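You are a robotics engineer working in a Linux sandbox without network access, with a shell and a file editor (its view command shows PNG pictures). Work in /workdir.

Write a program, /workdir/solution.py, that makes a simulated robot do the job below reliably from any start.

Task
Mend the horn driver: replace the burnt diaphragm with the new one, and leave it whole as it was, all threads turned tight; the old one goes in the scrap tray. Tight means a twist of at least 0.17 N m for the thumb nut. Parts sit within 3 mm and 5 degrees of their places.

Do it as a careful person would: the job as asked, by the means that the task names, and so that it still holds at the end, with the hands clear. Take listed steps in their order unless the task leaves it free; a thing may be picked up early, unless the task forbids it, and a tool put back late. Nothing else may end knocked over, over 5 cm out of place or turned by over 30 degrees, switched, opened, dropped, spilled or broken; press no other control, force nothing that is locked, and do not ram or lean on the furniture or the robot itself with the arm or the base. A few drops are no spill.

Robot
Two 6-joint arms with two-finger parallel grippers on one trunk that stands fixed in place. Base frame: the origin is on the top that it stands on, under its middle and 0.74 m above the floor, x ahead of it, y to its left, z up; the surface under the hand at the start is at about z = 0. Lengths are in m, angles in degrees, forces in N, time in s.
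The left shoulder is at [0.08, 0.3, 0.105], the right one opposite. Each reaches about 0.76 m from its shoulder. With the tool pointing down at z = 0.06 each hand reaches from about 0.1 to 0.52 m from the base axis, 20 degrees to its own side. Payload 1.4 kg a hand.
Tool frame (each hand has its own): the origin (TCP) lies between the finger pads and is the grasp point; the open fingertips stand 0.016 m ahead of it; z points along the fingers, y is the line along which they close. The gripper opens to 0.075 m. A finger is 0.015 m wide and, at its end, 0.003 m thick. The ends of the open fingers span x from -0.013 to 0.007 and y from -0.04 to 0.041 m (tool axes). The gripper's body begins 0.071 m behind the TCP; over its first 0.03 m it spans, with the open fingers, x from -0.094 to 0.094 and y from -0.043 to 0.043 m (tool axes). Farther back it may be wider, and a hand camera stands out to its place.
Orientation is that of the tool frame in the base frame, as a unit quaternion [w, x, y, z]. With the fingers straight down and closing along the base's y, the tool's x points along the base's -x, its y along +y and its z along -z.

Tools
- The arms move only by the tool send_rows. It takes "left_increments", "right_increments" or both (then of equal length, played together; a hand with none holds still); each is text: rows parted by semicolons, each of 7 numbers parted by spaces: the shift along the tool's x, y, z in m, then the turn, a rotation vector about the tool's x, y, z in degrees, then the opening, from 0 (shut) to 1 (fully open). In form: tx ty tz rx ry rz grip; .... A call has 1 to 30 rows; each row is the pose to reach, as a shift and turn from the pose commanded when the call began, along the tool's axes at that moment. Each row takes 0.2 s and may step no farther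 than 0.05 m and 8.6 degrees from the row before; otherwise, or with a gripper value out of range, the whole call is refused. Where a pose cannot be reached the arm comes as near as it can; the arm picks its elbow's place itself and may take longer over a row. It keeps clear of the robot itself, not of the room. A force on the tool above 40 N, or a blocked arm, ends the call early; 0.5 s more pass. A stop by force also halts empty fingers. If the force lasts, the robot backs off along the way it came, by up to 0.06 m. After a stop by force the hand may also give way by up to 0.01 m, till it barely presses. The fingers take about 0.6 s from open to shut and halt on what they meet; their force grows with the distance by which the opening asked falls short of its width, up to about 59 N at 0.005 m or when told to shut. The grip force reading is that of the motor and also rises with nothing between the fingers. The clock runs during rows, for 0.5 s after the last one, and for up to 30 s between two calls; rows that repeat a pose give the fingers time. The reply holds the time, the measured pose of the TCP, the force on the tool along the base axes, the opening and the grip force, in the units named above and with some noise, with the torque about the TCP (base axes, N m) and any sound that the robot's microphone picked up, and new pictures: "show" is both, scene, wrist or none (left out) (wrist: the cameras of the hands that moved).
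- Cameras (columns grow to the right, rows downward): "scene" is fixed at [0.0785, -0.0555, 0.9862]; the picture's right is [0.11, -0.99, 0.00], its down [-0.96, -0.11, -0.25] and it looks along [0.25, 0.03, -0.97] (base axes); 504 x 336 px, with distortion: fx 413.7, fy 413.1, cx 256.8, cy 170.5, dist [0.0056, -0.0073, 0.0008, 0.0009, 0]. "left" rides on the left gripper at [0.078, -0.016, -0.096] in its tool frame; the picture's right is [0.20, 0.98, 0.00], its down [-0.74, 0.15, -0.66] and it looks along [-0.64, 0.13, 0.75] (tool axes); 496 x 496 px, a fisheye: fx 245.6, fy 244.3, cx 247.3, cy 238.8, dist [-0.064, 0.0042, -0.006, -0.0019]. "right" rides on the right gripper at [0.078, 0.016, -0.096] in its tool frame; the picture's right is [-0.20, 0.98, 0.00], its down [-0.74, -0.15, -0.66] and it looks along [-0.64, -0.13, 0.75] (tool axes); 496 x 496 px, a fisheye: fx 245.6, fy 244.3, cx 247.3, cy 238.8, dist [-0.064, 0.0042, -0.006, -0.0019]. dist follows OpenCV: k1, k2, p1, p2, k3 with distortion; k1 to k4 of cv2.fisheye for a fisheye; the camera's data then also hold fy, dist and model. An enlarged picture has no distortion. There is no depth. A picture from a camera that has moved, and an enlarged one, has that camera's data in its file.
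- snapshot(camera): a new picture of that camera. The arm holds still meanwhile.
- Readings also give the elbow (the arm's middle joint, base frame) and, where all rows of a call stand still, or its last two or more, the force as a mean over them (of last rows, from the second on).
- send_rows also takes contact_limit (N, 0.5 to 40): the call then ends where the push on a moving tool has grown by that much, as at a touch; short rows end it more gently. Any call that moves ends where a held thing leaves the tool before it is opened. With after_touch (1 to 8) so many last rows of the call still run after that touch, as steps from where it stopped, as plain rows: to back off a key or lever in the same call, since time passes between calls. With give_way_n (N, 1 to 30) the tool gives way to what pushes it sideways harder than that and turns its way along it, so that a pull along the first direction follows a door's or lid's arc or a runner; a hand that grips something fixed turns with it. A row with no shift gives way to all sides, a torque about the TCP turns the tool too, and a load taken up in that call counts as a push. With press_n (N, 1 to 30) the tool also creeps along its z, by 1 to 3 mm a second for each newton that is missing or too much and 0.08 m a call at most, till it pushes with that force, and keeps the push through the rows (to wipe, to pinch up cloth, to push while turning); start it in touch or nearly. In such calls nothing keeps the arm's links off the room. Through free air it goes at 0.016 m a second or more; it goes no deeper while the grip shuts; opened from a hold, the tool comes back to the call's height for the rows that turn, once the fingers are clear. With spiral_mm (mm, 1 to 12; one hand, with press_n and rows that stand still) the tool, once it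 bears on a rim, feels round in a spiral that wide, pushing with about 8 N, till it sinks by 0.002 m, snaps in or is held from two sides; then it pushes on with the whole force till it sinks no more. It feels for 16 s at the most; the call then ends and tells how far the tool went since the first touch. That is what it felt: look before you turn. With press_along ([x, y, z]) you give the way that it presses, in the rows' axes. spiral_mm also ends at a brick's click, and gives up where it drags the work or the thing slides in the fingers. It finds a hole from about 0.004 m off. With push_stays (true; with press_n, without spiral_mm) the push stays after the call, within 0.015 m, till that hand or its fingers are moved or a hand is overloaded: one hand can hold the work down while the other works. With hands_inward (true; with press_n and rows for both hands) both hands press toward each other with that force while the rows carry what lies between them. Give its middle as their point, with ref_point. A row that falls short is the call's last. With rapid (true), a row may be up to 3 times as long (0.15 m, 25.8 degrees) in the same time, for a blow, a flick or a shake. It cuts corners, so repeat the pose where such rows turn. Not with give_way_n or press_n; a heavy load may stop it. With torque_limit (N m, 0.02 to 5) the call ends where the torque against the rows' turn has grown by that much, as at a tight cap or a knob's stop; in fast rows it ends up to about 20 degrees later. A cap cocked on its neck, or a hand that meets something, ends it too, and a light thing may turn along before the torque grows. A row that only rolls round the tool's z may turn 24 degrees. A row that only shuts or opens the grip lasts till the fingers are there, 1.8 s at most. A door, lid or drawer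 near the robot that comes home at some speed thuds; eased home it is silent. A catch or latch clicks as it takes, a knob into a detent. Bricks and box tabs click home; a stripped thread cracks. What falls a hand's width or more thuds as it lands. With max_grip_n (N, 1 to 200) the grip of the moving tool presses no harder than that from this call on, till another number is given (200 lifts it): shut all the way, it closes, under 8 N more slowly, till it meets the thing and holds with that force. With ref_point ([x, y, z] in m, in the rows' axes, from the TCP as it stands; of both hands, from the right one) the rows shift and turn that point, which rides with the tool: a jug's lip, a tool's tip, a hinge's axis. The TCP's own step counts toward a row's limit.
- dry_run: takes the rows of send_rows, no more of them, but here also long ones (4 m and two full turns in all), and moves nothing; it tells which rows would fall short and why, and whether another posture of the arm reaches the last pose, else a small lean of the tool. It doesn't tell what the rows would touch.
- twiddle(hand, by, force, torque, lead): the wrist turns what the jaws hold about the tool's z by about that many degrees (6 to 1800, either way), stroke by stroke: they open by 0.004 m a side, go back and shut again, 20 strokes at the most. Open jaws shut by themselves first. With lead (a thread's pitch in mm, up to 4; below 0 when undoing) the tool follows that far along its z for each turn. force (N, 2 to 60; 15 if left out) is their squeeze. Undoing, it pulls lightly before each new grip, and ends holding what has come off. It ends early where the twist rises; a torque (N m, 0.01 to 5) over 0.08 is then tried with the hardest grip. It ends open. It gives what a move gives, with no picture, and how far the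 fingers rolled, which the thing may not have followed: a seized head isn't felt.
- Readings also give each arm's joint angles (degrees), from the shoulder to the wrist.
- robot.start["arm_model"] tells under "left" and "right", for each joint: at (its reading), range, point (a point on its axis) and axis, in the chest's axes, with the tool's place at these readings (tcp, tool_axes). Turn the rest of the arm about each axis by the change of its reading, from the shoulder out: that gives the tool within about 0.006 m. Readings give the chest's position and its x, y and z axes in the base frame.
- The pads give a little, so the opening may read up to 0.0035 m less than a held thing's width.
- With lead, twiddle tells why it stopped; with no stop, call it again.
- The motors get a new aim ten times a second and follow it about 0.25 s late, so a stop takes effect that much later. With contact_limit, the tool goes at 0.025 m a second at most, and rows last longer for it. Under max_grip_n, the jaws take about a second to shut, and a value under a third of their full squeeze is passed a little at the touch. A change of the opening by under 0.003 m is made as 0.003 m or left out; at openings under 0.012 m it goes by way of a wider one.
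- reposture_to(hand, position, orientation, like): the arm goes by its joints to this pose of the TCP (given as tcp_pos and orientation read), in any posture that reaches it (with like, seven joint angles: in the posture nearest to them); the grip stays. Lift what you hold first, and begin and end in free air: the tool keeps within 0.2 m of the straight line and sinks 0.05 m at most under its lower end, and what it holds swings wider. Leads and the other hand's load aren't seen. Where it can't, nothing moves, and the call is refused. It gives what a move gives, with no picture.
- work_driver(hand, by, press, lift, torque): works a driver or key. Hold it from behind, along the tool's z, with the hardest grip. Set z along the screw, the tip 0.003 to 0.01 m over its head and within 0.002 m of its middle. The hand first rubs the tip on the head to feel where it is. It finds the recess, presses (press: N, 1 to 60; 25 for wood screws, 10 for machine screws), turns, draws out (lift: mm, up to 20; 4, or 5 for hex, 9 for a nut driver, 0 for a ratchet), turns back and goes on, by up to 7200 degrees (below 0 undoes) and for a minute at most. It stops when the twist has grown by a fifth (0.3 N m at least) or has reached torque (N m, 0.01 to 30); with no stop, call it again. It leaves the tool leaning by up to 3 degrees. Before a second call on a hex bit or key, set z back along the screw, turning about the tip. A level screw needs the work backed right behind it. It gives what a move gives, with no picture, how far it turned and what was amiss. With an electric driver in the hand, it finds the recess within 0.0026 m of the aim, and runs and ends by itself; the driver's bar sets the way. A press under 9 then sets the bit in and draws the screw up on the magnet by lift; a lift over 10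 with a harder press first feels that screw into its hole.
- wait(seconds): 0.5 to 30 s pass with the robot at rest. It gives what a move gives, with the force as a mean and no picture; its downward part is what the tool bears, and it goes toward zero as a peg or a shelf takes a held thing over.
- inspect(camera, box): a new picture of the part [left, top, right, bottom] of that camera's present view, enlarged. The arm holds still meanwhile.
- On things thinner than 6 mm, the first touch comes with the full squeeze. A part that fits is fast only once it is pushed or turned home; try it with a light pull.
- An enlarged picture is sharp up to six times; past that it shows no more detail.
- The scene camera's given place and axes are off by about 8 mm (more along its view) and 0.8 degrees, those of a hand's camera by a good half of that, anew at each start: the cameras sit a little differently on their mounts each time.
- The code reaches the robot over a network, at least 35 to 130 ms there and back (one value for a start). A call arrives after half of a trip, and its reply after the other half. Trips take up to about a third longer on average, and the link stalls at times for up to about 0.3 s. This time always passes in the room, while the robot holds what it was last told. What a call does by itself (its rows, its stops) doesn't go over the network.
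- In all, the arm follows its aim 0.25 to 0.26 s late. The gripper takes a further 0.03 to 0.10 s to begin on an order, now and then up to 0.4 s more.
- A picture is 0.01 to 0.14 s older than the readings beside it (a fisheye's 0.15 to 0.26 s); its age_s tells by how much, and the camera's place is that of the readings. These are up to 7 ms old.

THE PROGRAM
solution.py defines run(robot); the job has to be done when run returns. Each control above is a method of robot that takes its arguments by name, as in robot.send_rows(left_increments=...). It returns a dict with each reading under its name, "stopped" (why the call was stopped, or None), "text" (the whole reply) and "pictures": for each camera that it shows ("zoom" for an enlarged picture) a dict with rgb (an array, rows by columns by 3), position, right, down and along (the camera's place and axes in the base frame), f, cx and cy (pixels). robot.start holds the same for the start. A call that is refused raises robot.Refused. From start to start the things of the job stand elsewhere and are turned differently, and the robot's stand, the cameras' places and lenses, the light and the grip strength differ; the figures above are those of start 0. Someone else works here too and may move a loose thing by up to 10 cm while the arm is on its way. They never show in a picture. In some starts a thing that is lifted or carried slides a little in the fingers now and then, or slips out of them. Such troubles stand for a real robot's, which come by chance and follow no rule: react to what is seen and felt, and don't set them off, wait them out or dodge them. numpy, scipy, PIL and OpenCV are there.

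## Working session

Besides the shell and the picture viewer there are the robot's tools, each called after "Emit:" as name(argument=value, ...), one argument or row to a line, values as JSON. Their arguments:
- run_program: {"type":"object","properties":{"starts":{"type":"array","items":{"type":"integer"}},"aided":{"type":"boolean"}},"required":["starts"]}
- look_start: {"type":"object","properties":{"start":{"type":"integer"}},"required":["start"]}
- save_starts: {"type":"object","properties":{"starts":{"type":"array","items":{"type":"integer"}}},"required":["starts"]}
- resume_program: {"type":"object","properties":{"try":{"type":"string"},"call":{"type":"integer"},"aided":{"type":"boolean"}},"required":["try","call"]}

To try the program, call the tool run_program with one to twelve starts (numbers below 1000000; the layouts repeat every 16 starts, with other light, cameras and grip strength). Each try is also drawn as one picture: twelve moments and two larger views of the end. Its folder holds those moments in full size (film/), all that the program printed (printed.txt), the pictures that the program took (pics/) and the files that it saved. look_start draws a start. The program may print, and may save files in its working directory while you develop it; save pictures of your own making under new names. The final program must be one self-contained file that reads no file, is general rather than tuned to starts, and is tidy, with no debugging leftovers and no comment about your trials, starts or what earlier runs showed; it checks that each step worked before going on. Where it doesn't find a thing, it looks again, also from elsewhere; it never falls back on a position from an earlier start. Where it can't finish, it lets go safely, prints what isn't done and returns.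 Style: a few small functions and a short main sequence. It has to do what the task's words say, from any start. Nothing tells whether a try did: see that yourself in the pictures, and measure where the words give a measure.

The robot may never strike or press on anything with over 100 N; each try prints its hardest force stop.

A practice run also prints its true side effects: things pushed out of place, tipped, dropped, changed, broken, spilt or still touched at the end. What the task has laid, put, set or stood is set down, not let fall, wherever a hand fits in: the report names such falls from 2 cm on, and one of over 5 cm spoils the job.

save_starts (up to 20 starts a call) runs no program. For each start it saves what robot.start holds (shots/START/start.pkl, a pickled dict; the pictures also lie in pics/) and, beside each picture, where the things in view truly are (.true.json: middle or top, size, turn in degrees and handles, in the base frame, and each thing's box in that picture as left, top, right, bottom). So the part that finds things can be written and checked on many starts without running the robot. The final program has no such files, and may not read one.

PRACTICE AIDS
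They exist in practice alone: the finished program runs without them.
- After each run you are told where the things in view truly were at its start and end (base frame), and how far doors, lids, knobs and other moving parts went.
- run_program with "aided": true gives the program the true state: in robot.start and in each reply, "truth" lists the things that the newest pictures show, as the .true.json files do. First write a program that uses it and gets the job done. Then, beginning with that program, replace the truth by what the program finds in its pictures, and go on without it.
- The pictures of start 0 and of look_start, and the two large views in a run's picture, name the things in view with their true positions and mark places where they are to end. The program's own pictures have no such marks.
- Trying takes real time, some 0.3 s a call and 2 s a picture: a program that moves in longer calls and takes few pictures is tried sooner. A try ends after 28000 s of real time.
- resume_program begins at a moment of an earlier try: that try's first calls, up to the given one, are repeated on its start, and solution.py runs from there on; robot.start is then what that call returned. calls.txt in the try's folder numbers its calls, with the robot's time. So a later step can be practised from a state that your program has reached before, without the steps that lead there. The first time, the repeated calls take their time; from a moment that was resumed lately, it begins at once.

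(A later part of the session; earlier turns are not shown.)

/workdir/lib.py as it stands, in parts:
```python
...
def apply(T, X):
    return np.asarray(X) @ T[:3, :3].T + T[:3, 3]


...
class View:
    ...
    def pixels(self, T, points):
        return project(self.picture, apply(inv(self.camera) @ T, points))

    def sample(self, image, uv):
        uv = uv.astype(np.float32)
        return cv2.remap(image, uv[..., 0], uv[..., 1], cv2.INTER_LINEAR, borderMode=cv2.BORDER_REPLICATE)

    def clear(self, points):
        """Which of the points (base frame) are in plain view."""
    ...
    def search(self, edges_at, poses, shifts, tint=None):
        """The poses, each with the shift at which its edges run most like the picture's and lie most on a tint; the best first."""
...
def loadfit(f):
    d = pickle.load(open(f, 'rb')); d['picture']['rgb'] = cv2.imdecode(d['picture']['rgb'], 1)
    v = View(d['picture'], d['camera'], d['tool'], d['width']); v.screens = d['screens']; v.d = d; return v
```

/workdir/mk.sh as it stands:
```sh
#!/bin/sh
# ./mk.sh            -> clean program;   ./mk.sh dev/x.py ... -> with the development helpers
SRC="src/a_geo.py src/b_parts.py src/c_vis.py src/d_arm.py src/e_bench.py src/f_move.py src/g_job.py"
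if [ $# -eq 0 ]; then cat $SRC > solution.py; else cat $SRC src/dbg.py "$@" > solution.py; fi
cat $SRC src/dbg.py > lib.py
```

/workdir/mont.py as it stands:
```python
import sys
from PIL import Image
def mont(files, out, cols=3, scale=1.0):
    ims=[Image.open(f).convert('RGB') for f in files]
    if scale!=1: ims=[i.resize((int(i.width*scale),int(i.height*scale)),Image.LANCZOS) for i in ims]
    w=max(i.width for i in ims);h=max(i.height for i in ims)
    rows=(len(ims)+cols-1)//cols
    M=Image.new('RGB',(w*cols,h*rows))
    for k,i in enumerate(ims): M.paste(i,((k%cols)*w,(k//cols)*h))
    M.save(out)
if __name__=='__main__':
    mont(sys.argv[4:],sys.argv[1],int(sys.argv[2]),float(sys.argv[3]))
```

View /workdir/v/a.png

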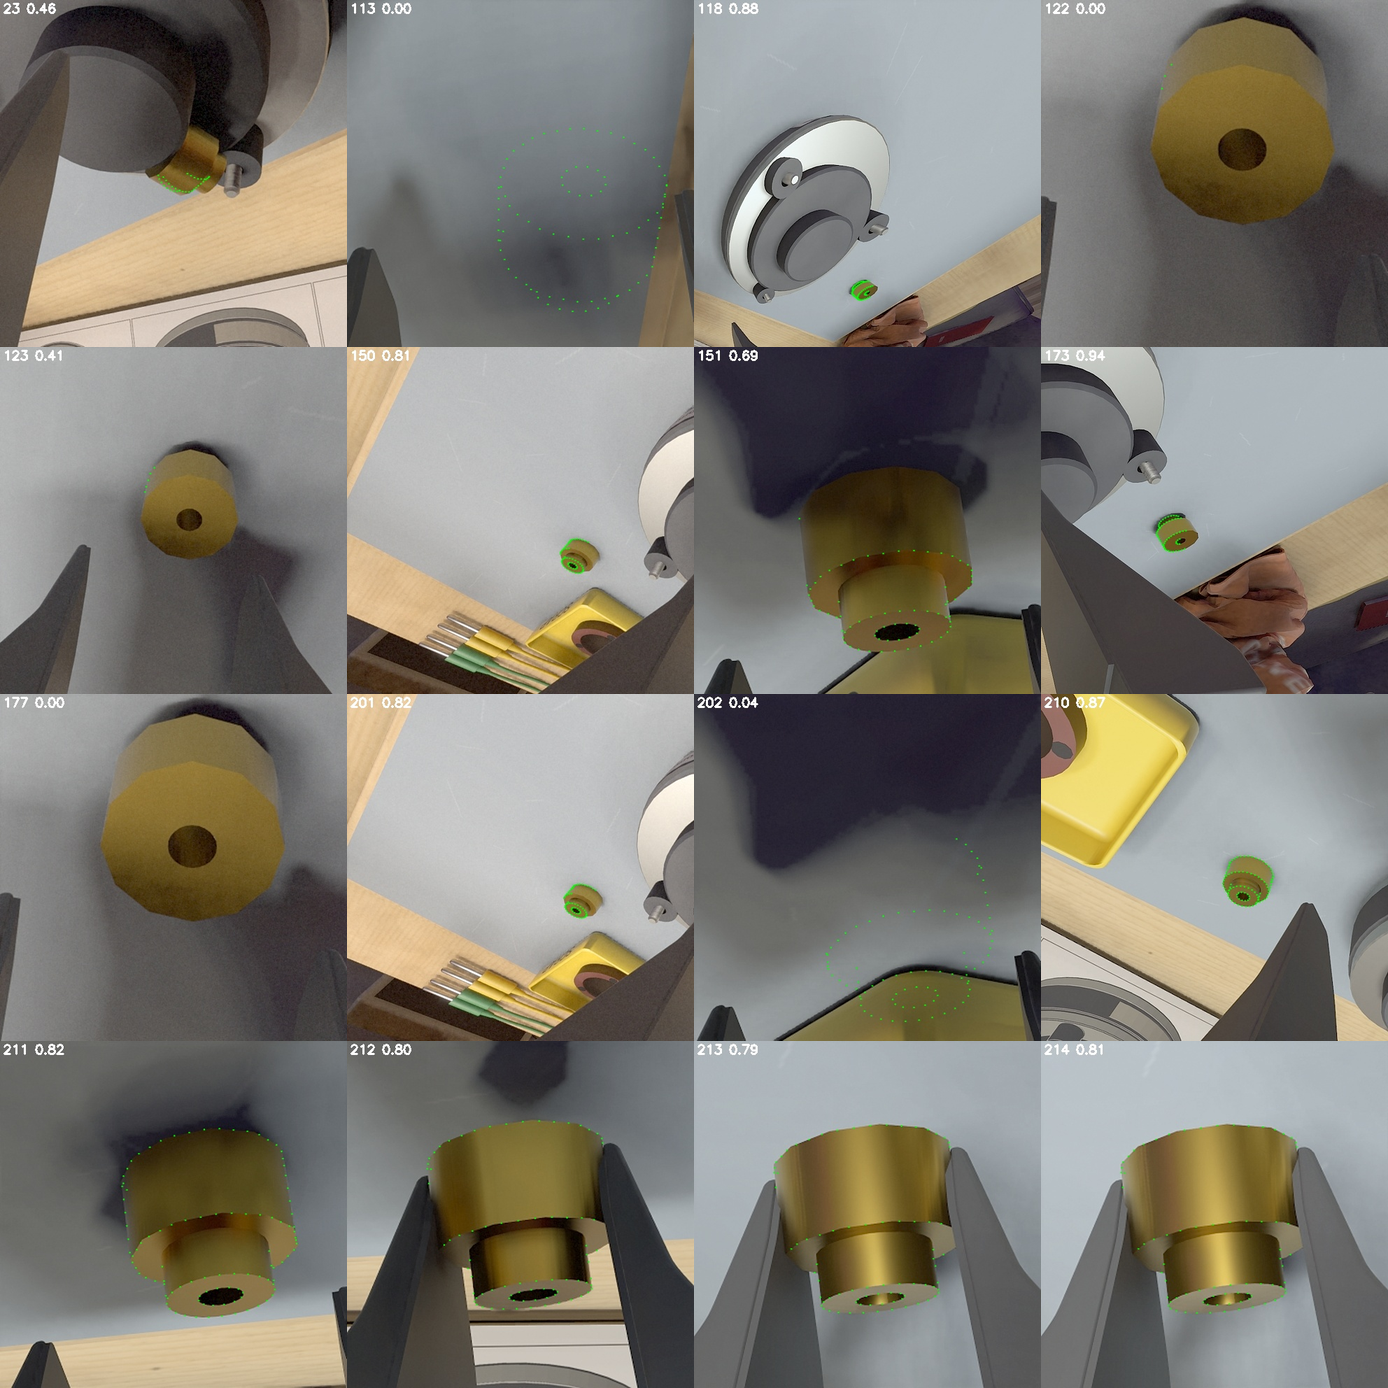

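```bash
cd /workdir && R=runs/037_start16; python3 mont.py v/a.png 2 1.3 $R/film/10_871s.png $R/film/11_1013s.png; tail -30 $R/calls.txt | cut -c1-200; sed -n '340,400p' runs/037_start22/trace.txt >/dev/null; grep -n "STEP 11" runs/037_start22/trace.txt
```

```text
685 980.6 s send_rows
686 981.5 s send_rows
687 982.5 s send_rows
688 984.1 s wait
689 984.9 s send_rows
690 985.7 s send_rows
691 987.2 s wait
692 988.0 s send_rows
693 988.9 s send_rows
694 991.3 s send_rows
695 992.1 s send_rows
696 993.2 s wait
697 993.3 s snapshot
698 995.3 s send_rows
699 996.4 s wait
700 996.5 s inspect
701 997.9 s send_rows
702 998.7 s send_rows
703 999.5 s send_rows
704 1000.3 s send_rows
705 1001.1 s send_rows
706 1002.0 s send_rows
707 1003.0 s send_rows
708 1004.0 s send_rows
709 1004.8 s send_rows
710 1005.6 s send_rows
711 1006.6 s send_rows
712 1007.8 s send_rows
713 1010.0 s send_rows
714 1012.6 s send_rows
469: 861 1456 == STEP 11 screw_on thumb nut 3
```

View /workdir/v/a.png

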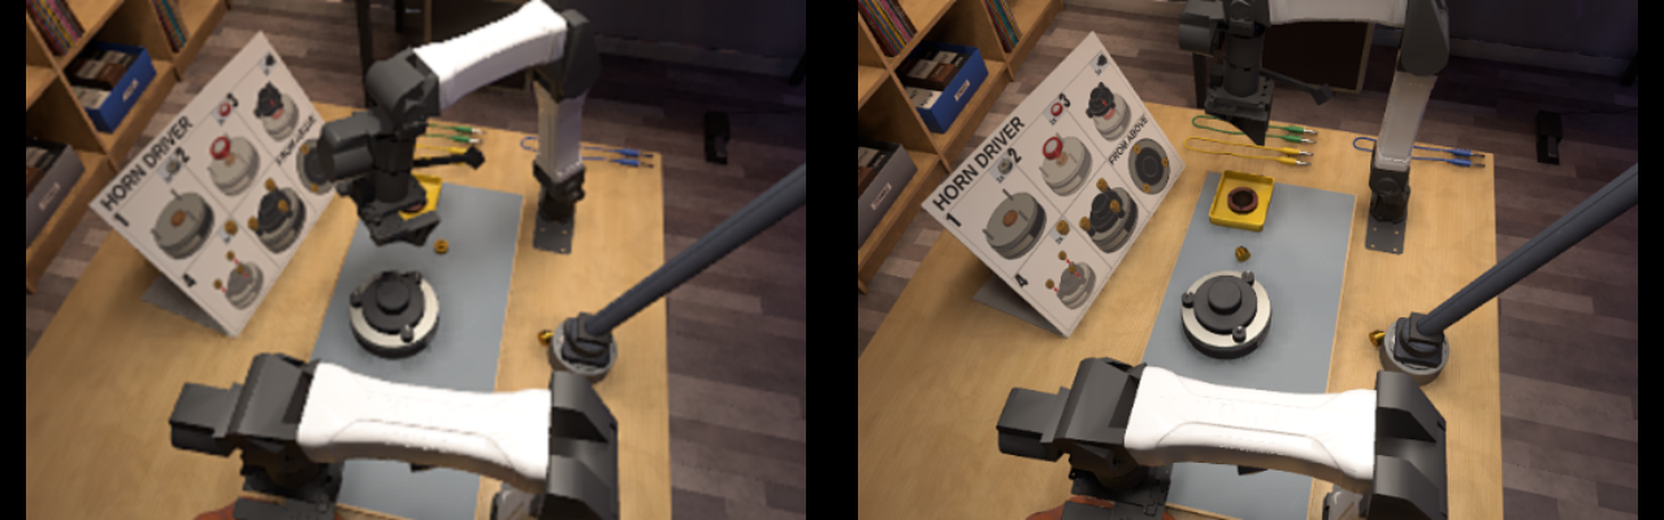

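```bash
cd /workdir && grep -n "nut 3" runs/037_start22/trace.txt | head -12 | cut -c1-170; sed -n '469,600p' runs/037_start22/trace.txt | grep -v "None$\|cal \|RECOV" | cut -c1-170
```

```text
83: 163  289 == STEP 4 take_off thumb nut 3
84: 163  289  plan thumb nut 3 r turn 0 lean 0 [277.1 -94.2 76.0] t0.0 y24.8
87: 170  304   fit thumb nut 3 on the driver f34 0.81 d[-0.0 -0.0 0.0] [277.0 -94.2 76.0] t0.3 y24.7
88: 170  304   note thumb nut 3 on the driver [277.1 -94.2 76.0] t0.0 y24.8
104: 203  389   fit thumb nut 3 in the hand f35 0.83 d[0.7 -0.6 0.6] [272.8 -96.9 106.3] t0.5 y108.7
106: 203  389  DROP thumb nut 3 [272.8 -96.9 106.3] t0.5 y108.7
111: 216  403   fit thumb nut 3 lost f39 0.29 None
112: 217  403   fit thumb nut 3 lost f41 0.50 None
113: 218  403   fit thumb nut 3 lost f47 0.30 None
115: 223  413   fit thumb nut 3 lost f50 0.37 None
116: 224  413   fit thumb nut 3 lost f54 0.20 None
117: 225  413   fit thumb nut 3 lost f57 0.18 None
 861 1456 == STEP 11 screw_on thumb nut 3
 861 1456  plan thumb nut 3 r turn 91 lean 79 [320.2 82.4 16.8] t90.8 y59.1
 865 1470   grip 42 r [334.2 74.8 131.2] F[-0.7 -0.4 -0.2] Tz-0.04 w41.6 
 869 1473  MISHAP the thumb nut 3 is not where it was
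 879 1496   grip 75 l [277.6 62.0 158.7] F[-1.  2.  0.] Tz-0.01 w74.8 
 901 1527   fit thumb nut 3 lost f303 0.97 d[8.4 -8.6 -4.1] [234.4 -0.6 77.9] t0.3 y-8.9
 901 1527   note thumb nut 3 on the bench [234.4 -0.6 77.9] t0.0 y-8.9
 901 1527  plan thumb nut 3 r turn 0 lean 0 [234.4 -0.6 77.9] t0.0 y-8.9
 904 1545   grip 42 r [237.1 -3.4 139.4] F[-0.6 -0.7 -0.2] Tz-0.04 w41.6 
 908 1547  MISHAP the thumb nut 3 is not where it was
 934 1597   grip 75 r [280.3 -99.9 157.9] F[-1.1 -1.  -1.4] Tz0.01 w74.8 
 951 1614   fit thumb nut 3 lost f389 0.46 d[7.5 -23.7 12.9] [285.5 -95.7 94.9] t63.6 y149.3
 951 1614   note thumb nut 3 on the bench [285.5 -95.7 94.9] t63.6 y149.3
 951 1614  plan thumb nut 3 l turn 1 lean 28 [285.5 -95.7 94.9] t63.6 y149.3
 953 1632   grip 42 l [275.3 -80.6 148.7] F[-0.4  0.6 -1.3] Tz0.00 w41.6 
 957 1634  MISHAP the thumb nut 3 is not where it was
 992 1696   grip 75 l [278.7 59.2 159.2] F[ 0.5  0.3 -0.7] Tz-0.01 w74.8 
1025 1742   fit thumb nut 3 lost f522 0.52 d[10.3 -35.2 10.1] [288.3 -107.2 92.1] t64.7 y145.7
1025 1742   note thumb nut 3 on the bench [288.3 -107.2 92.1] t64.7 y145.7
1025 1742  plan thumb nut 3 l turn 0 lean 29 [288.3 -107.2 92.1] t64.7 y145.7
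1027 1762   grip 42 l [278.3 -90.0 145.0] F[-1.1  1.6 -0.7] Tz0.01 w41.6 
1031 1764  MISHAP the thumb nut 3 is not where it was
1074 1839   grip 75 l [278.0 61.4 156.0] F[-0.4  0.3 -0.3] Tz0.04 w74.8 
```

```bash
cd /workdir && sed -n '106,128p' runs/037_start22/trace.txt | cut -c1-150; R=runs/037_start22; python3 mont.py v/a.png 4 0.7 $R/f039.jpg $R/f041.jpg $R/f047.jpg $R/f050.jpg $R/f054.jpg $R/f057.jpg $R/f303.jpg $R/f389.jpg;  python3 mont.py v/b.png 2 1.3 $R/film/06*.png $R/film/11_*.png
```

```text
 203  389  DROP thumb nut 3 [272.8 -96.9 106.3] t0.5 y108.7
 205  391  MISHAP test drop
 210  397  RECOVERED l [277.4 299.3 161.8] F[ 1.6 -0.8  0.7] Tz-0.01 w74.8  r [272.9 -96.6 133.3] F[ 0.  -0.2  0.1] Tz0.02 w17.5 
 212  402   grip 75 r [278.7 -100.8 163.6] F[-0.4 -1.6 -0.5] Tz0.01 w75.1 
 214  403   cal r 0.70 [0.0 0.0 0.0]
 216  403   fit thumb nut 3 lost f39 0.29 None
 217  403   fit thumb nut 3 lost f41 0.50 None
 218  403   fit thumb nut 3 lost f47 0.30 None
 221  413   cal r 0.70 [0.0 0.0 0.0]
 223  413   fit thumb nut 3 lost f50 0.37 None
 224  413   fit thumb nut 3 lost f54 0.20 None
 225  413   fit thumb nut 3 lost f57 0.18 None
 226  413   fit thumb nut 3 lost f61 0.42 None
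 229  427   cal r 0.70 [-0.0 0.1 0.0]
 231  427   fit thumb nut 3 lost f67 0.18 None
 232  427   fit thumb nut 3 lost f69 0.25 None
 233  427   fit thumb nut 3 lost f74 0.26 None
 238  441   fit thumb nut 3 lost f79 0.53 None
 239  441   fit thumb nut 3 lost f83 0.27 None
 240  441   fit thumb nut 3 lost f87 0.21 None
 244  451   fit thumb nut 3 lost f90 0.16 None
 245  451   fit thumb nut 3 lost f94 0.99 None
 246  451   fit thumb nut 3 lost f98 0.45 None
```

View /workdir/v/a.png

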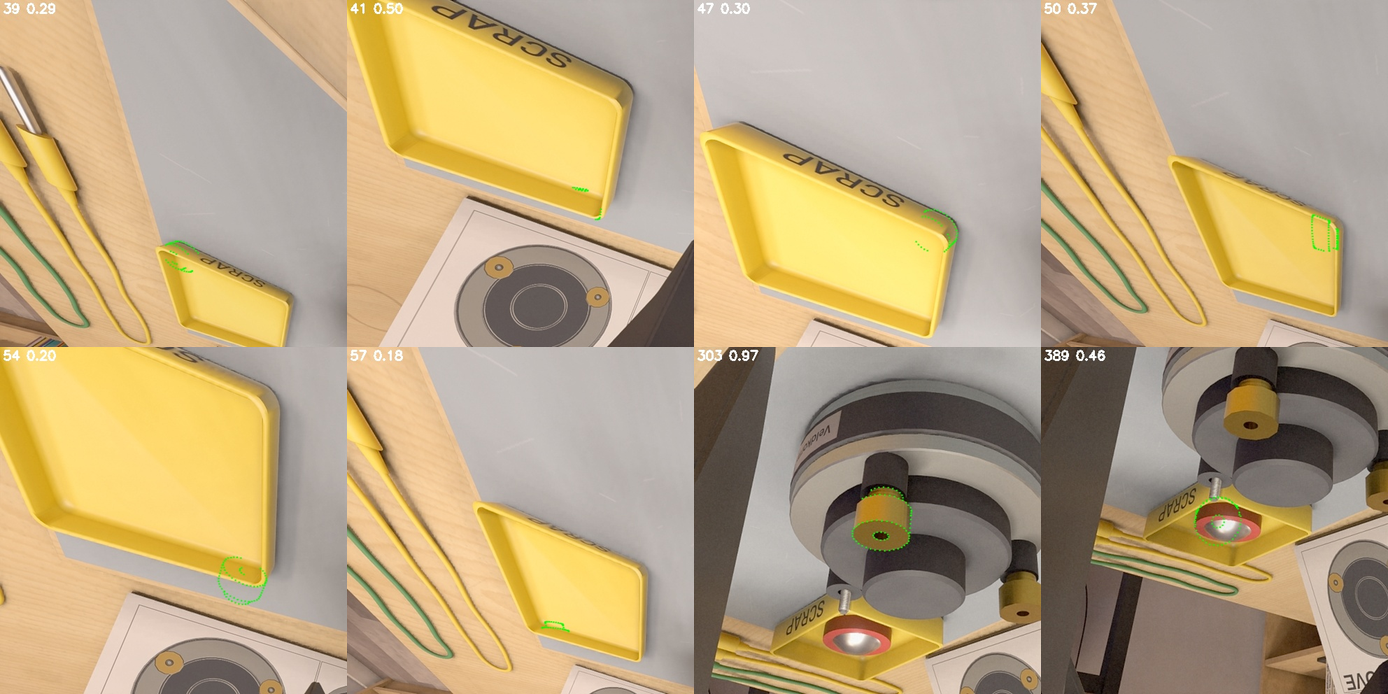

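View /workdir/v/b.png

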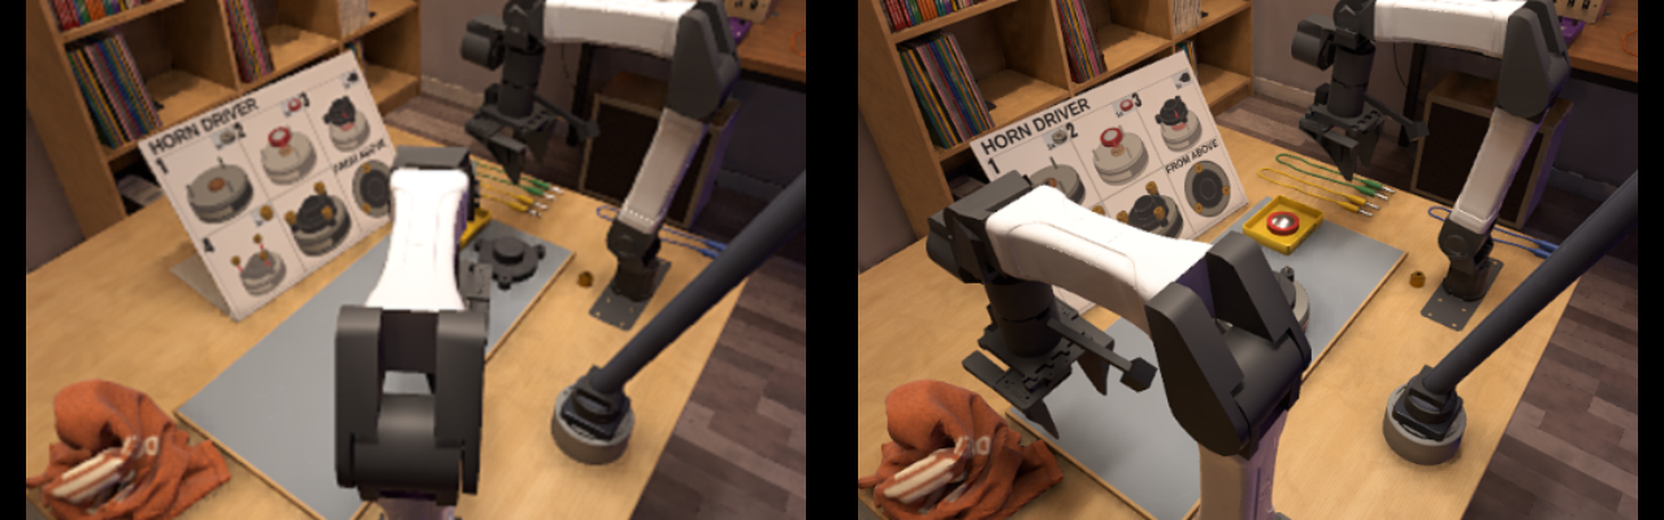

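```bash
cd /workdir && grep -n "MISHAP" runs/02[1-9]_*/trace.txt runs/03[0-6]_*/trace.txt 2>/dev/null | grep -v "stop$" | cut -c1-150 | head -70; ls shots/0 shots/0/pics; cat shots/0/pics/000_scene.true.json | head -c 1500
```

```text
runs/022_start0/trace.txt:154: 317  484  MISHAP the burnt diaphragm is not in the tray
runs/022_start0/trace.txt:162: 340  506  MISHAP the burnt diaphragm is not in the tray
runs/022_start0/trace.txt:170: 363  527  MISHAP the burnt diaphragm is not in the tray
runs/022_start0/trace.txt:178: 386  548  MISHAP the burnt diaphragm is not in the tray
runs/022_start10/trace.txt:151: 301  458  MISHAP the burnt diaphragm is not in the tray
runs/022_start10/trace.txt:159: 324  479  MISHAP the burnt diaphragm is not in the tray
runs/022_start10/trace.txt:167: 347  501  MISHAP the burnt diaphragm is not in the tray
runs/022_start10/trace.txt:175: 370  522  MISHAP the burnt diaphragm is not in the tray
runs/023_start0/trace.txt:208: 758 1086  MISHAP the thumb nut 3 is not where it was
runs/023_start0/trace.txt:217: 776 1106  MISHAP the thumb nut 3 is not where it was
runs/023_start0/trace.txt:245: 834 1154  MISHAP the thumb nut 3 is nowhere to be seen
runs/023_start0/trace.txt:253: 851 1174  MISHAP the thumb nut 3 is not where it was
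runs/024_start0/trace.txt:6: 590  830  MISHAP the thumb nut 2 is not where it was
runs/027_start0/trace.txt:6: 771 1066  MISHAP the thumb nut 3 is not where it was
runs/028_start0/trace.txt:16: 614  858  MISHAP the thumb nut 2 is not where it was
runs/028_start0/trace.txt:25: 632  885  MISHAP the thumb nut 2 is not where it was
runs/028_start0/trace.txt:34: 650  911  MISHAP the thumb nut 2 is not where it was
runs/028_start0/trace.txt:43: 668  937  MISHAP the thumb nut 2 is not where it was
runs/028_start0/trace.txt:52: 686  963  MISHAP the thumb nut 2 is not where it was
runs/028_start0/trace.txt:61: 704  989  MISHAP the thumb nut 2 is not where it was
runs/029_start0/trace.txt:71: 720 1109  MISHAP the thumb nut 3 is not where it was
runs/029_start0/trace.txt:86: 755 1155  MISHAP something is in the way of the thumb nut 3
runs/029_start0/trace.txt:88: 760 1161  MISHAP there is no room for the thumb nut 3
runs/029_start0/trace.txt:90: 765 1167  MISHAP there is no room for the thumb nut 3
runs/029_start0/trace.txt:92: 770 1173  MISHAP there is no room for the thumb nut 3
runs/029_start0/trace.txt:94: 774 1178  MISHAP there is no room for the thumb nut 3
runs/029_start0/trace.txt:96: 779 1184  MISHAP there is no room for the thumb nut 3
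runs/030_start0/trace.txt:163: 317  537  MISHAP the new diaphragm is not where it was
runs/030_start0/trace.txt:205: 405  626  MISHAP the left hand does not get where it should
runs/030_start1/trace.txt:3:   7    9  MISHAP the driver is not in view
runs/030_start5/trace.txt:207: 402  600  MISHAP the thumb nut 1 is not where it was
runs/030_start5/trace.txt:216: 420  623  MISHAP the thumb nut 1 is not where it was
runs/030_start5/trace.txt:225: 438  645  MISHAP the thumb nut 1 is not where it was
runs/030_start5/trace.txt:234: 456  667  MISHAP the thumb nut 1 is not where it was
runs/030_start5/trace.txt:243: 474  688  MISHAP the thumb nut 1 is not where it was
runs/030_start5/trace.txt:252: 492  710  MISHAP the thumb nut 1 is not where it was
runs/031_start11/trace.txt:50:  97  181  MISHAP the left hand was stopped: stopped in row 7 (left hand): the held thing left the tool; the commanded p
runs/031_start11/trace.txt:58: 120  210  MISHAP the left hand was stopped: stopped in row 5 (left hand): the held thing left the tool; the commanded p
runs/031_start11/trace.txt:102: 206  367  MISHAP the left hand was stopped: stopped in row 11 (left hand): the held thing left the tool; the commanded
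runs/031_start11/trace.txt:110: 224  390  MISHAP the left hand was stopped: stopped in row 7 (left hand): the held thing left the tool; the commanded 
runs/031_start11/trace.txt:119: 244  417  MISHAP the left hand was stopped: stopped in row 6 (left hand): the held thing left the tool; the commanded 
runs/031_start11/trace.txt:127: 261  437  MISHAP the left hand was stopped: stopped in row 7 (left hand): the held thing left the tool; the commanded 
runs/031_start11/trace.txt:135: 280  459  MISHAP the left hand was stopped: stopped in row 8 (left hand): the held thing left the tool; the commanded 
runs/031_start11/trace.txt:147: 310  501  MISHAP the thumb nut 2 does not come loose
runs/031_start12/trace.txt:3:   7    9  MISHAP the driver is not in view
runs/031_start13/trace.txt:191: 367  570  MISHAP the left hand was stopped: stopped in row 5 (left hand): the held thing left the tool; the commanded 
runs/031_start14/trace.txt:3:   7    9  MISHAP the driver is not in view
runs/031_start15/trace.txt:41:  84  159  MISHAP the thumb nut 1 does not come loose
runs/031_start15/trace.txt:49: 102  180  MISHAP the left hand was stopped: stopped in row 11 (left hand): the held thing left the tool; the commanded 
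runs/031_start15/trace.txt:231: 444  685  MISHAP the thumb nut 1 is not where it was
runs/031_start6/trace.txt:173: 324  533  MISHAP the new diaphragm has slipped out of the fingers
runs/031_start6/trace.txt:204: 381  592  MISHAP the back cover is not where it was
runs/031_start9/trace.txt:37:  80  157  MISHAP the thumb nut 1 does not come loose
runs/031_start9/trace.txt:45: 100  178  MISHAP the left hand was stopped: stopped in row 7 (left hand): the held thing left the tool; the commanded po
runs/031_start9/trace.txt:57: 131  220  MISHAP the thumb nut 1 does not come loose
runs/031_start9/trace.txt:67: 153  252  MISHAP the left hand was stopped: stopped in row 8 (left hand): the held thing left the tool; the commanded po
runs/031_start9/trace.txt:79: 182  293  MISHAP the thumb nut 1 does not come loose
runs/031_start9/trace.txt:91: 211  332  MISHAP the thumb nut 1 does not come loose
runs/034_start11/trace.txt:47:  99  158  MISHAP something is in the way of the thumb nut 1
shots/0:
pics
start.pkl

shots/0/pics:
000_left.json
000_left.png
000_left.true.json
000_right.json
000_right.png
000_right.true.json
000_scene.json
000_scene.png
000_scene.true.json
{"time_s": 0.0, "things": [{"name": "horn driver magnet", "centre": [0.3, 0.004, 0.05], "size": [0.144, 0.144, 0.076], "yaw": -85.0, "tilt": 0, "foot_top_z": [0.012, 0.088], "box": [209, 152, 270, 213]}, {"name": "new diaphragm", "centre": [0.147, 0.128, 0.023], "size": [0.058, 0.058, 0.021], "yaw": 25.0, "tilt": 0, "foot_top_z": [0.012, 0.033], "box": [167, 229, 193, 254]}, {"name": "back cover", "centre": [0.309, 0.005, 0.078], "size": [0.121, 0.119, 0.04], "yaw": -85.0, "tilt": 0, "foot_top_z": [0.058, 0.098], "box": [214, 157, 265, 201]}, {"name": "thumb nut", "centre": [0.358, 0.009, 0.086], "size": [0.025, 0.025, 0.02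], "yaw": -85.0, "tilt": 0, "foot_top_z": [0.076, 0.096], "box": [235, 147, 245, 159]}, {"name": "thumb nut", "centre": [0.267, 0.052, 0.086], "size": [0.025, 0.025, 0.02], "yaw": -85.0, "tilt": 0, "foot_top_z": [0.076, 0.096], "box": [211, 183, 222, 195]}, {"name": "thumb nut", "centre": [0.276, -0.048, 0.086], "size": [0.025, 0.025, 0.02], "yaw": -85.0, "tilt": 0, "foot_top_z": [0.076, 0.096], "box": [255, 184, 267, 196]}, {"name": "scrap", "top": [0.33, -0.245, 0.016], "size": [0.114, 0.094], "yaw": -90.0}, {"name": "orange band t-shirt", "centre": [0.394, 0.395, 0.039], "corners": [[0.329, 0.468, 0.002], [0.282, 0.32, 0.01], [0.488, 0.37, 0.002], [0.478, 0.473, 0.021]], "top_z": 0.139, "own_corners": [[0.396, 0.325, 0.001], [0.362, 0.404, 0.002], [0.491, 0.406, 0.001], [0.324, 0.337, 0.001]], "lies_open": 0.17, "neck": [0.452, 0.468, 0.009], "box": [70,
```

```bash
cd /workdir && sed -n '180,215p' runs/031_start13/trace.txt | cut -c1-230; echo; sed -n '165,186p' runs/031_start6/trace.txt | cut -c1-200; echo; sed -n '36,60p' runs/034_start11/trace.txt | cut -c1-200
```

```text
 352  553   sight l f48 0.78 [-0.3 0.0 0.4] [0.39 0.05 0.31]
 353  553   fit new diaphragm on the driver f49 0.98 d[-0.3 -0.0 0.1] [330.1 -39.9 58.1] t0.4 y-28.2
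 353  553   note new diaphragm on the driver [330.4 -39.9 58.1] t0.0 y-28.2
 353  553 == CP 7 call 353
 353  553 == STEP 8 put_on back cover
 353  553  plan back cover l turn 0 lean 16 [322.5 157.3 12.0] t0.0 y-5.6
 356  559   grip 70 l [319.0 156.1 117.1] F[ 1.4 -0.7  1.1] Tz-0.04 w70.3 
 359  562   fit back cover on the bench f50 0.76 d[0.7 -0.1 -0.7] [323.2 157.2 11.3] t0.5 y-5.9
 359  562   note back cover on the bench [323.2 157.2 11.3] t0.0 y-5.9
 364  567   grip 46 l [320.3 158.5 46.8] F[ 0.3 -0.6 -0.3] Tz-0.05 w51.2 
 367  570   STOP l [320.3 158.1 75.9] F[ 0.1  1.8 -1.3] Tz-0.01 w45.9 stopped in row 5 (left hand): the held thing left the tool; the commanded pose is now the measured one []
 367  570  MISHAP the left hand was stopped: stopped in row 5 (left hand): the held thing left the tool; the commanded pose is now the measured one
 372  576  RECOVERED l [320.7 159.0 75.6] F[ 0.8 -0.1  0.5] Tz-0.01 w45.9  r [274.0 -299.4 159.2] F[ 0.9 -0.6  0.8] Tz-0.03 w75.0 
 375  580   grip 75 l [308.4 210.0 160.6] F[-1.1  0.7 -1.3] Tz0.00 w74.8 
 377  581   cal l 0.73 [0.0 0.0 0.0]
 379  581   fit back cover lost f51 0.81 d[-0.3 -23.3 -1.1] [317.7 160.7 10.9] t0.6 y-7.4
 379  581   note back cover on the bench [317.7 160.7 10.9] t0.0 y-7.4
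 379  581  plan back cover l turn 0 lean 16 [317.7 160.7 10.9] t0.0 y-7.4
 381  586   grip 70 l [315.1 163.6 119.3] F[-0.2 -0.5  1.1] Tz-0.02 w69.7 
 384  589   fit back cover on the bench f52 0.73 d[1.3 -1.2 0.5] [318.9 159.5 11.4] t0.6 y-7.3
 384  589   note back cover on the bench [318.9 159.5 11.4] t0.0 y-7.3
 387  593   grip 46 l [316.2 160.5 46.7] F[1.5 0.5 3.8] Tz-0.03 w51.0 
 392  597   fit back cover in the hand f53 0.75 d[-0.1 -0.1 0.2] [315.0 161.0 41.9] t1.7 y-7.6
 392  597   held [7.1 0.3 34.6] [-16.01  -0.11] l [313.2 161.5 77.1] F[ 1.4  0.2 -3.7] Tz0.00 w51.0 
 396  604   sight l f54 0.73 [-0.4 -0.7 -0.9] [ 0.12  0.44 -0.01]
 397  604   fit back cover in the hand f55 0.74 d[-0.0 -0.0 -0.0] [332.2 -40.6 104.3] t0.8 y-28.0
 397  604   held [7.1 0.3 34.6] [-16.04  -0.09] l [329.9 -39.0 139.5] F[-1.8  1.5 -4.4] Tz0.01 w51.0 
 401  608   sight l f56 0.75 [0.6 0.3 -1.2] [-0.    0.36 -0.35]
 402  608   fit back cover in the hand f57 0.73 d[0.1 -0.2 0.0] [330.9 -39.3 90.5] t0.1 y-28.4
 402  608   held [6.9 0.3 34.7] [-15.62  -0.05] l [328.8 -37.3 125.8] F[ 1.6 -1.  -2.1] Tz0.00 w51.0 
 405  611   lower 29.0 from [0.5 0.7 32.5] to [0.3 1.6 29.0] l [328.6 -36.3 122.2] F[ 1.9 -1.1  1.2] Tz0.00 w51.0 
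 406  615   wiggle 2.0 [2.9 2.0 3.1]
 407  618   wiggle 3.0 [2.0 3.3 3.1]
 408  621   wiggle 4.0 [1.9 3.2 2.8]
 409  624   wiggle 5.0 [2.8 4.0 2.3]
 410  627   wiggle 6.0 [2.1 5.8 2.1]

 312  519   fit new diaphragm on the bench f42 0.23 None
 313  519   fit new diaphragm on the bench f43 0.93 d[3.3 1.3 -6.4] [138.5 136.0 7.7] t13.0 y-40.8
 313  519   note new diaphragm on the bench [138.5 136.0 7.7] t13.0 y-40.8
 313  519  plan new diaphragm l turn 0 lean 0 [138.5 136.0 7.7] t13.0 y-40.8
 316  524   grip 75 l [133.4 135.2 125.4] F[ 0.5 -0.4  0.8] Tz-0.03 w75.1 
 319  527   fit new diaphragm on the bench f45 0.81 d[2.1 -2.9 0.7] [140.5 133.1 8.4] t12.8 y-40.9
 319  527   note new diaphragm on the bench [140.5 133.1 8.4] t12.8 y-40.9
 322  532   grip 52 l [135.6 132.9 25.2] F[-0.3 -1.2  2.6] Tz-0.01 w55.9 
 324  533  MISHAP the new diaphragm has slipped out of the fingers
 326  535   STOP l [136.2 132.3 39.0] F[ 0.7 -0.4 -0.5] Tz0.03 w52.9 stopped in row 1 (left hand): the held thing left the tool; the commanded pose is now the measured one []
 329  539  RECOVERED l [136.2 132.3 39.0] F[ 0.7 -0.4 -0.5] Tz0.03 w52.9 stopped in row 1 (left hand): the held thing left the tool; the commanded pose is now the measured one r [279.7 -300.5 162.0] F
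 332  543   grip 75 l [158.8 131.0 162.0] F[-1.2 -0.5  0.1] Tz0.05 w74.7 
 335  544   fit new diaphragm lost f46 0.94 d[9.5 -5.7 -4.6] [143.5 134.3 7.4] t12.1 y-0.1
 335  544   note new diaphragm on the bench [143.5 134.3 7.4] t12.1 y-0.1
 335  544  plan new diaphragm l turn -0 lean 0 [143.5 134.3 7.4] t12.1 y-0.1
 337  547   grip 75 l [139.3 134.6 123.7] F[0.4 0.2 0.2] Tz-0.04 w74.7 
 340  550   fit new diaphragm on the bench f48 0.84 d[-0.7 -0.9 1.0] [142.8 133.4 8.4] t13.5 y-0.1
 340  550   note new diaphragm on the bench [142.8 133.4 8.4] t13.5 y-0.1
 345  556   grip 52 l [138.6 132.2 25.4] F[-1.  -0.6  3.7] Tz0.01 w55.9 
 349  559   fit new diaphragm in the hand f49 0.78 d[-0.2 -0.5 0.9] [144.1 131.5 22.9] t14.5 y0.0
 349  559   held [0.8 0.4 17.0] [ 0.13 -1.03] l [140.1 130.7 39.4] F[ 0.7 -0.5 -1.1] Tz-0.01 w55.9 
 353  566   sight l f50 0.62 [0.9 -0.9 0.4] [0.11 0.29 0.13]

  75  122   pull False 103.9: 103.2/-1 103.4/-2 103.8/-4 103.8/-4 104.0/-6 104.4/-7 104.9/-8 103.8/2
  77  128   stroke 90 11.2 [-2.9 1.4 7.0] r [389.8 -73.7 105.0] F[ 2.6  2.1 -0.7] Tz-0.04 w22.5 
  84  134   pull False 105.0: 104.5/-1 104.8/-2 105.1/-3 105.4/-6 105.6/-6 106.0/-8 105.1/-0
  86  141   stroke 90 11.2 [-1.8 -0.3 10.2] r [390.7 -75.3 108.2] F[2.8 3.4 0.6] Tz-0.02 w22.6 
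  87  142   pull True 108.2: 114.4/-2
  90  144   fit thumb nut 1 in the hand f16 0.79 d[1.5 -1.3 0.5] [388.2 -78.1 108.8] t0.5 y71.3
  90  144   held [2.7 -0.5 21.4] [-4.43  0.5 ] r [387.5 -77.5 130.4] F[-2.5 -0.9 -1.2] Tz0.00 w22.5 
  93  151  set_down [218.0 -124.0 12.0] t0.0 y-54.1
  96  155   fit thumb nut 1 in the hand f17 0.75 d[0.5 -0.0 -2.2] [217.8 -123.9 39.0] t1.7 y-54.0
  96  155   held [2.3 -0.6 23.5] [-2.9   0.43] r [218.3 -123.5 62.6] F[ 0.9  0.2 -0.2] Tz-0.01 w22.4 
  99  158   lower 12.7 from [-0.6 0.4 12.8] to [-0.7 1.2 12.7] r [218.5 -122.4 48.3] F[-3.8 -0.9 12. ] Tz-0.11 w22.4 
  99  158  MISHAP something is in the way of the thumb nut 1
 104  164  RECOVERED l [278.1 299.5 160.0] F[ 1.3 -0.2  0.4] Tz0.04 w75.0  r [219.0 -122.8 49.0] F[-0.9 -0.1 -0.9] Tz-0.03 w22.4 
 108  172  set_down [214.0 -112.0 12.0] t0.0 y73.8
 111  176   fit thumb nut 1 in the hand f18 0.77 d[0.1 -0.3 0.4] [212.9 -111.9 42.9] t0.1 y73.8
 111  176   held [2.6 -0.5 23.1] [-3.02  0.49] r [211.8 -111.0 66.1] F[-0.2 -0.1 -0.1] Tz0.00 w22.4 
 115  181   lower 1.2 from [-0.4 0.2 8.2] to [0.2 0.5 1.2] r [213.1 -110.6 36.4] F[-0.7  0.9  9.8] Tz0.01 w22.4 
 117  182   grip 36 r [212.8 -110.5 37.8] F[ 0.6  0.5 -0.1] Tz-0.02 w36.3 
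 117  182   note thumb nut 1 on the bench [214.2 -111.6 13.2] t0.0 y74.1
 120  185   fit thumb nut 1 on the bench f19 0.80 d[-0.8 -0.9 0.8] [213.4 -112.5 13.9] t0.6 y74.1
 120  185   note thumb nut 1 on the bench [213.4 -112.5 13.9] t0.0 y74.1
 120  185 == CP 2 call 120
 120  185 == STEP 3 take_off thumb nut 2
 120  185  plan thumb nut 2 r turn 0 lean 0 [311.2 -14.6 76.0] t0.0 y-6.5
 123  192   grip 42 r [312.5 -12.8 141.0] F[-0.7 -1.   0. ] Tz-0.01 w42.3 
```

```bash
cd /workdir && ./mk.sh dev/trace.py && cat > t61.py <<'E'
from lib import *
import glob,re
rows=[]
for d in sorted(glob.glob('runs/03[0-7]_*')+glob.glob('runs/02[2-9]_*')):
    if not os.path.exists(d+'/trace.txt') if (os:=__import__('os')) else 0: continue
    for l in open(d+'/trace.txt'):
        m=re.search(r'fit (burnt|new) diaphragm (on the \w+|in the hand|lost) f(\d+) (\S+) d',l)
        if not m: continue
        v=loadfit('%s/f%03d.pkl'%(d,int(m.group(3)))); T=v.d['T']
        a=np.arange(40)*np.pi/20
        ring=np.vstack([np.c_[r*np.cos(a),r*np.sin(a),0*a+.012] for r in (.023,.026)])
        dome=np.vstack([np.c_[r*np.cos(a),r*np.sin(a),0*a+z] for r,z in ((.004,.0205),(.008,.019),(.012,.017),(.016,.014))])
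        out=[]
        for P in (ring,dome):
            P=P[v.clear(apply(T,P))]
            if len(P)<5: out.append(np.full(3,np.nan)); continue
            c=v.sample(v.image,v.pixels(T,P)[None])[0]**2/256
            out.append(np.median(c,0))
        rows.append((m.group(1),d[5:],m.group(3),m.group(2),*out))
pickle.dump(rows,open('ringcol.pkl','wb'))
for kind in ('burnt','new'):
    R=[r for r in rows if r[0]==kind and not r[1].startswith('037_start22')]
    ratio=np.array([r[5].sum()/r[4].sum() for r in R]); red=np.array([r[4][0]/r[4].sum() for r in R])
    print(kind,len(R),'ratio',np.nanpercentile(ratio,[0,2,10,50,90,98,100]),'red',np.nanpercentile(red,[0,2,10,50,90,98,100]))
E
python3 t61.py
```

```text
burnt 79 ratio [0.27 0.27 0.31 0.42 0.62 0.81 0.94] red [0.34 0.37 0.41 0.48 0.51 0.54 0.57]
new 122 ratio [0.63 0.7  0.85 1.29 2.9  3.85 4.32] red [0.52 0.52 0.55 0.64 0.69 0.72 0.73]
```

```bash
cd /workdir && grep -h " lost f" runs/02[2-9]*/trace.txt runs/03*/trace.txt | grep -v None | awk '{for(i=1;i<=NF;i++) if($i=="lost") print $(i+2), $4,$5}' | sort -n | awk '{printf "%s:%s ", $1, substr($2,1,3)}'
```

```text
0.46:thu 0.46:thu 0.46:thu 0.48:thu 0.50:thu 0.51:thu 0.52:thu 0.53:new 0.56:thu 0.57:new 0.60:thu 0.65:bur 0.65:thu 0.69:thu 0.71:bac 0.72:thu 0.72:thu 0.73:thu 0.75:bac 0.76:thu 0.80:bac 0.80:thu 0.81:bac 0.81:thu 0.82:bac 0.82:thu 0.82:thu 0.82:thu 0.83:bac 0.83:thu 0.83:thu 0.83:thu 0.84:thu 0.85:thu 0.87:new 0.87:new 0.87:new 0.87:thu 0.87:thu 0.88:new 0.88:thu 0.89:new 0.89:thu 0.89:thu 0.89:thu 0.90:new 0.91:new 0.91:new 0.92:new 0.92:thu 0.92:thu 0.93:new 0.94:new 0.94:new 0.94:thu 0.95:new 0.95:new 0.95:new 0.95:new 0.95:new 0.96:new 0.96:new 0.97:bur 0.97:new 0.97:new 0.97:new 0.97:new 0.97:new 0.97:thu 0.98:new 0.99:new 1.00:new 1.00:new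 
```

```bash
cd /workdir && F=$(grep " lost f" runs/02[2-9]*/trace.txt runs/03*/trace.txt | grep -v None | python3 -c "
import sys,re
for l in sys.stdin:
    m=re.search(r'^(.*)/trace.*lost f(\d+) (\S+)',l)
    if float(m.group(3))<.74: print('%s/f%03d.jpg'%(m.group(1),int(m.group(2))))
"); echo $F; python3 mont.py v/a.png 5 0.56 $F
```

```text
runs/023_start0/f080.jpg runs/023_start0/f107.jpg runs/030_start0/f006.jpg runs/030_start5/f062.jpg runs/030_start5/f080.jpg runs/030_start5/f089.jpg runs/030_start5/f098.jpg runs/031_start6/f006.jpg runs/037_start16/f023.jpg runs/037_start16/f042.jpg runs/037_start19/f034.jpg runs/037_start22/f142.jpg runs/037_start22/f152.jpg runs/037_start22/f224.jpg runs/037_start22/f389.jpg runs/037_start22/f522.jpg runs/037_start22/f659.jpg runs/037_start22/f668.jpg
```

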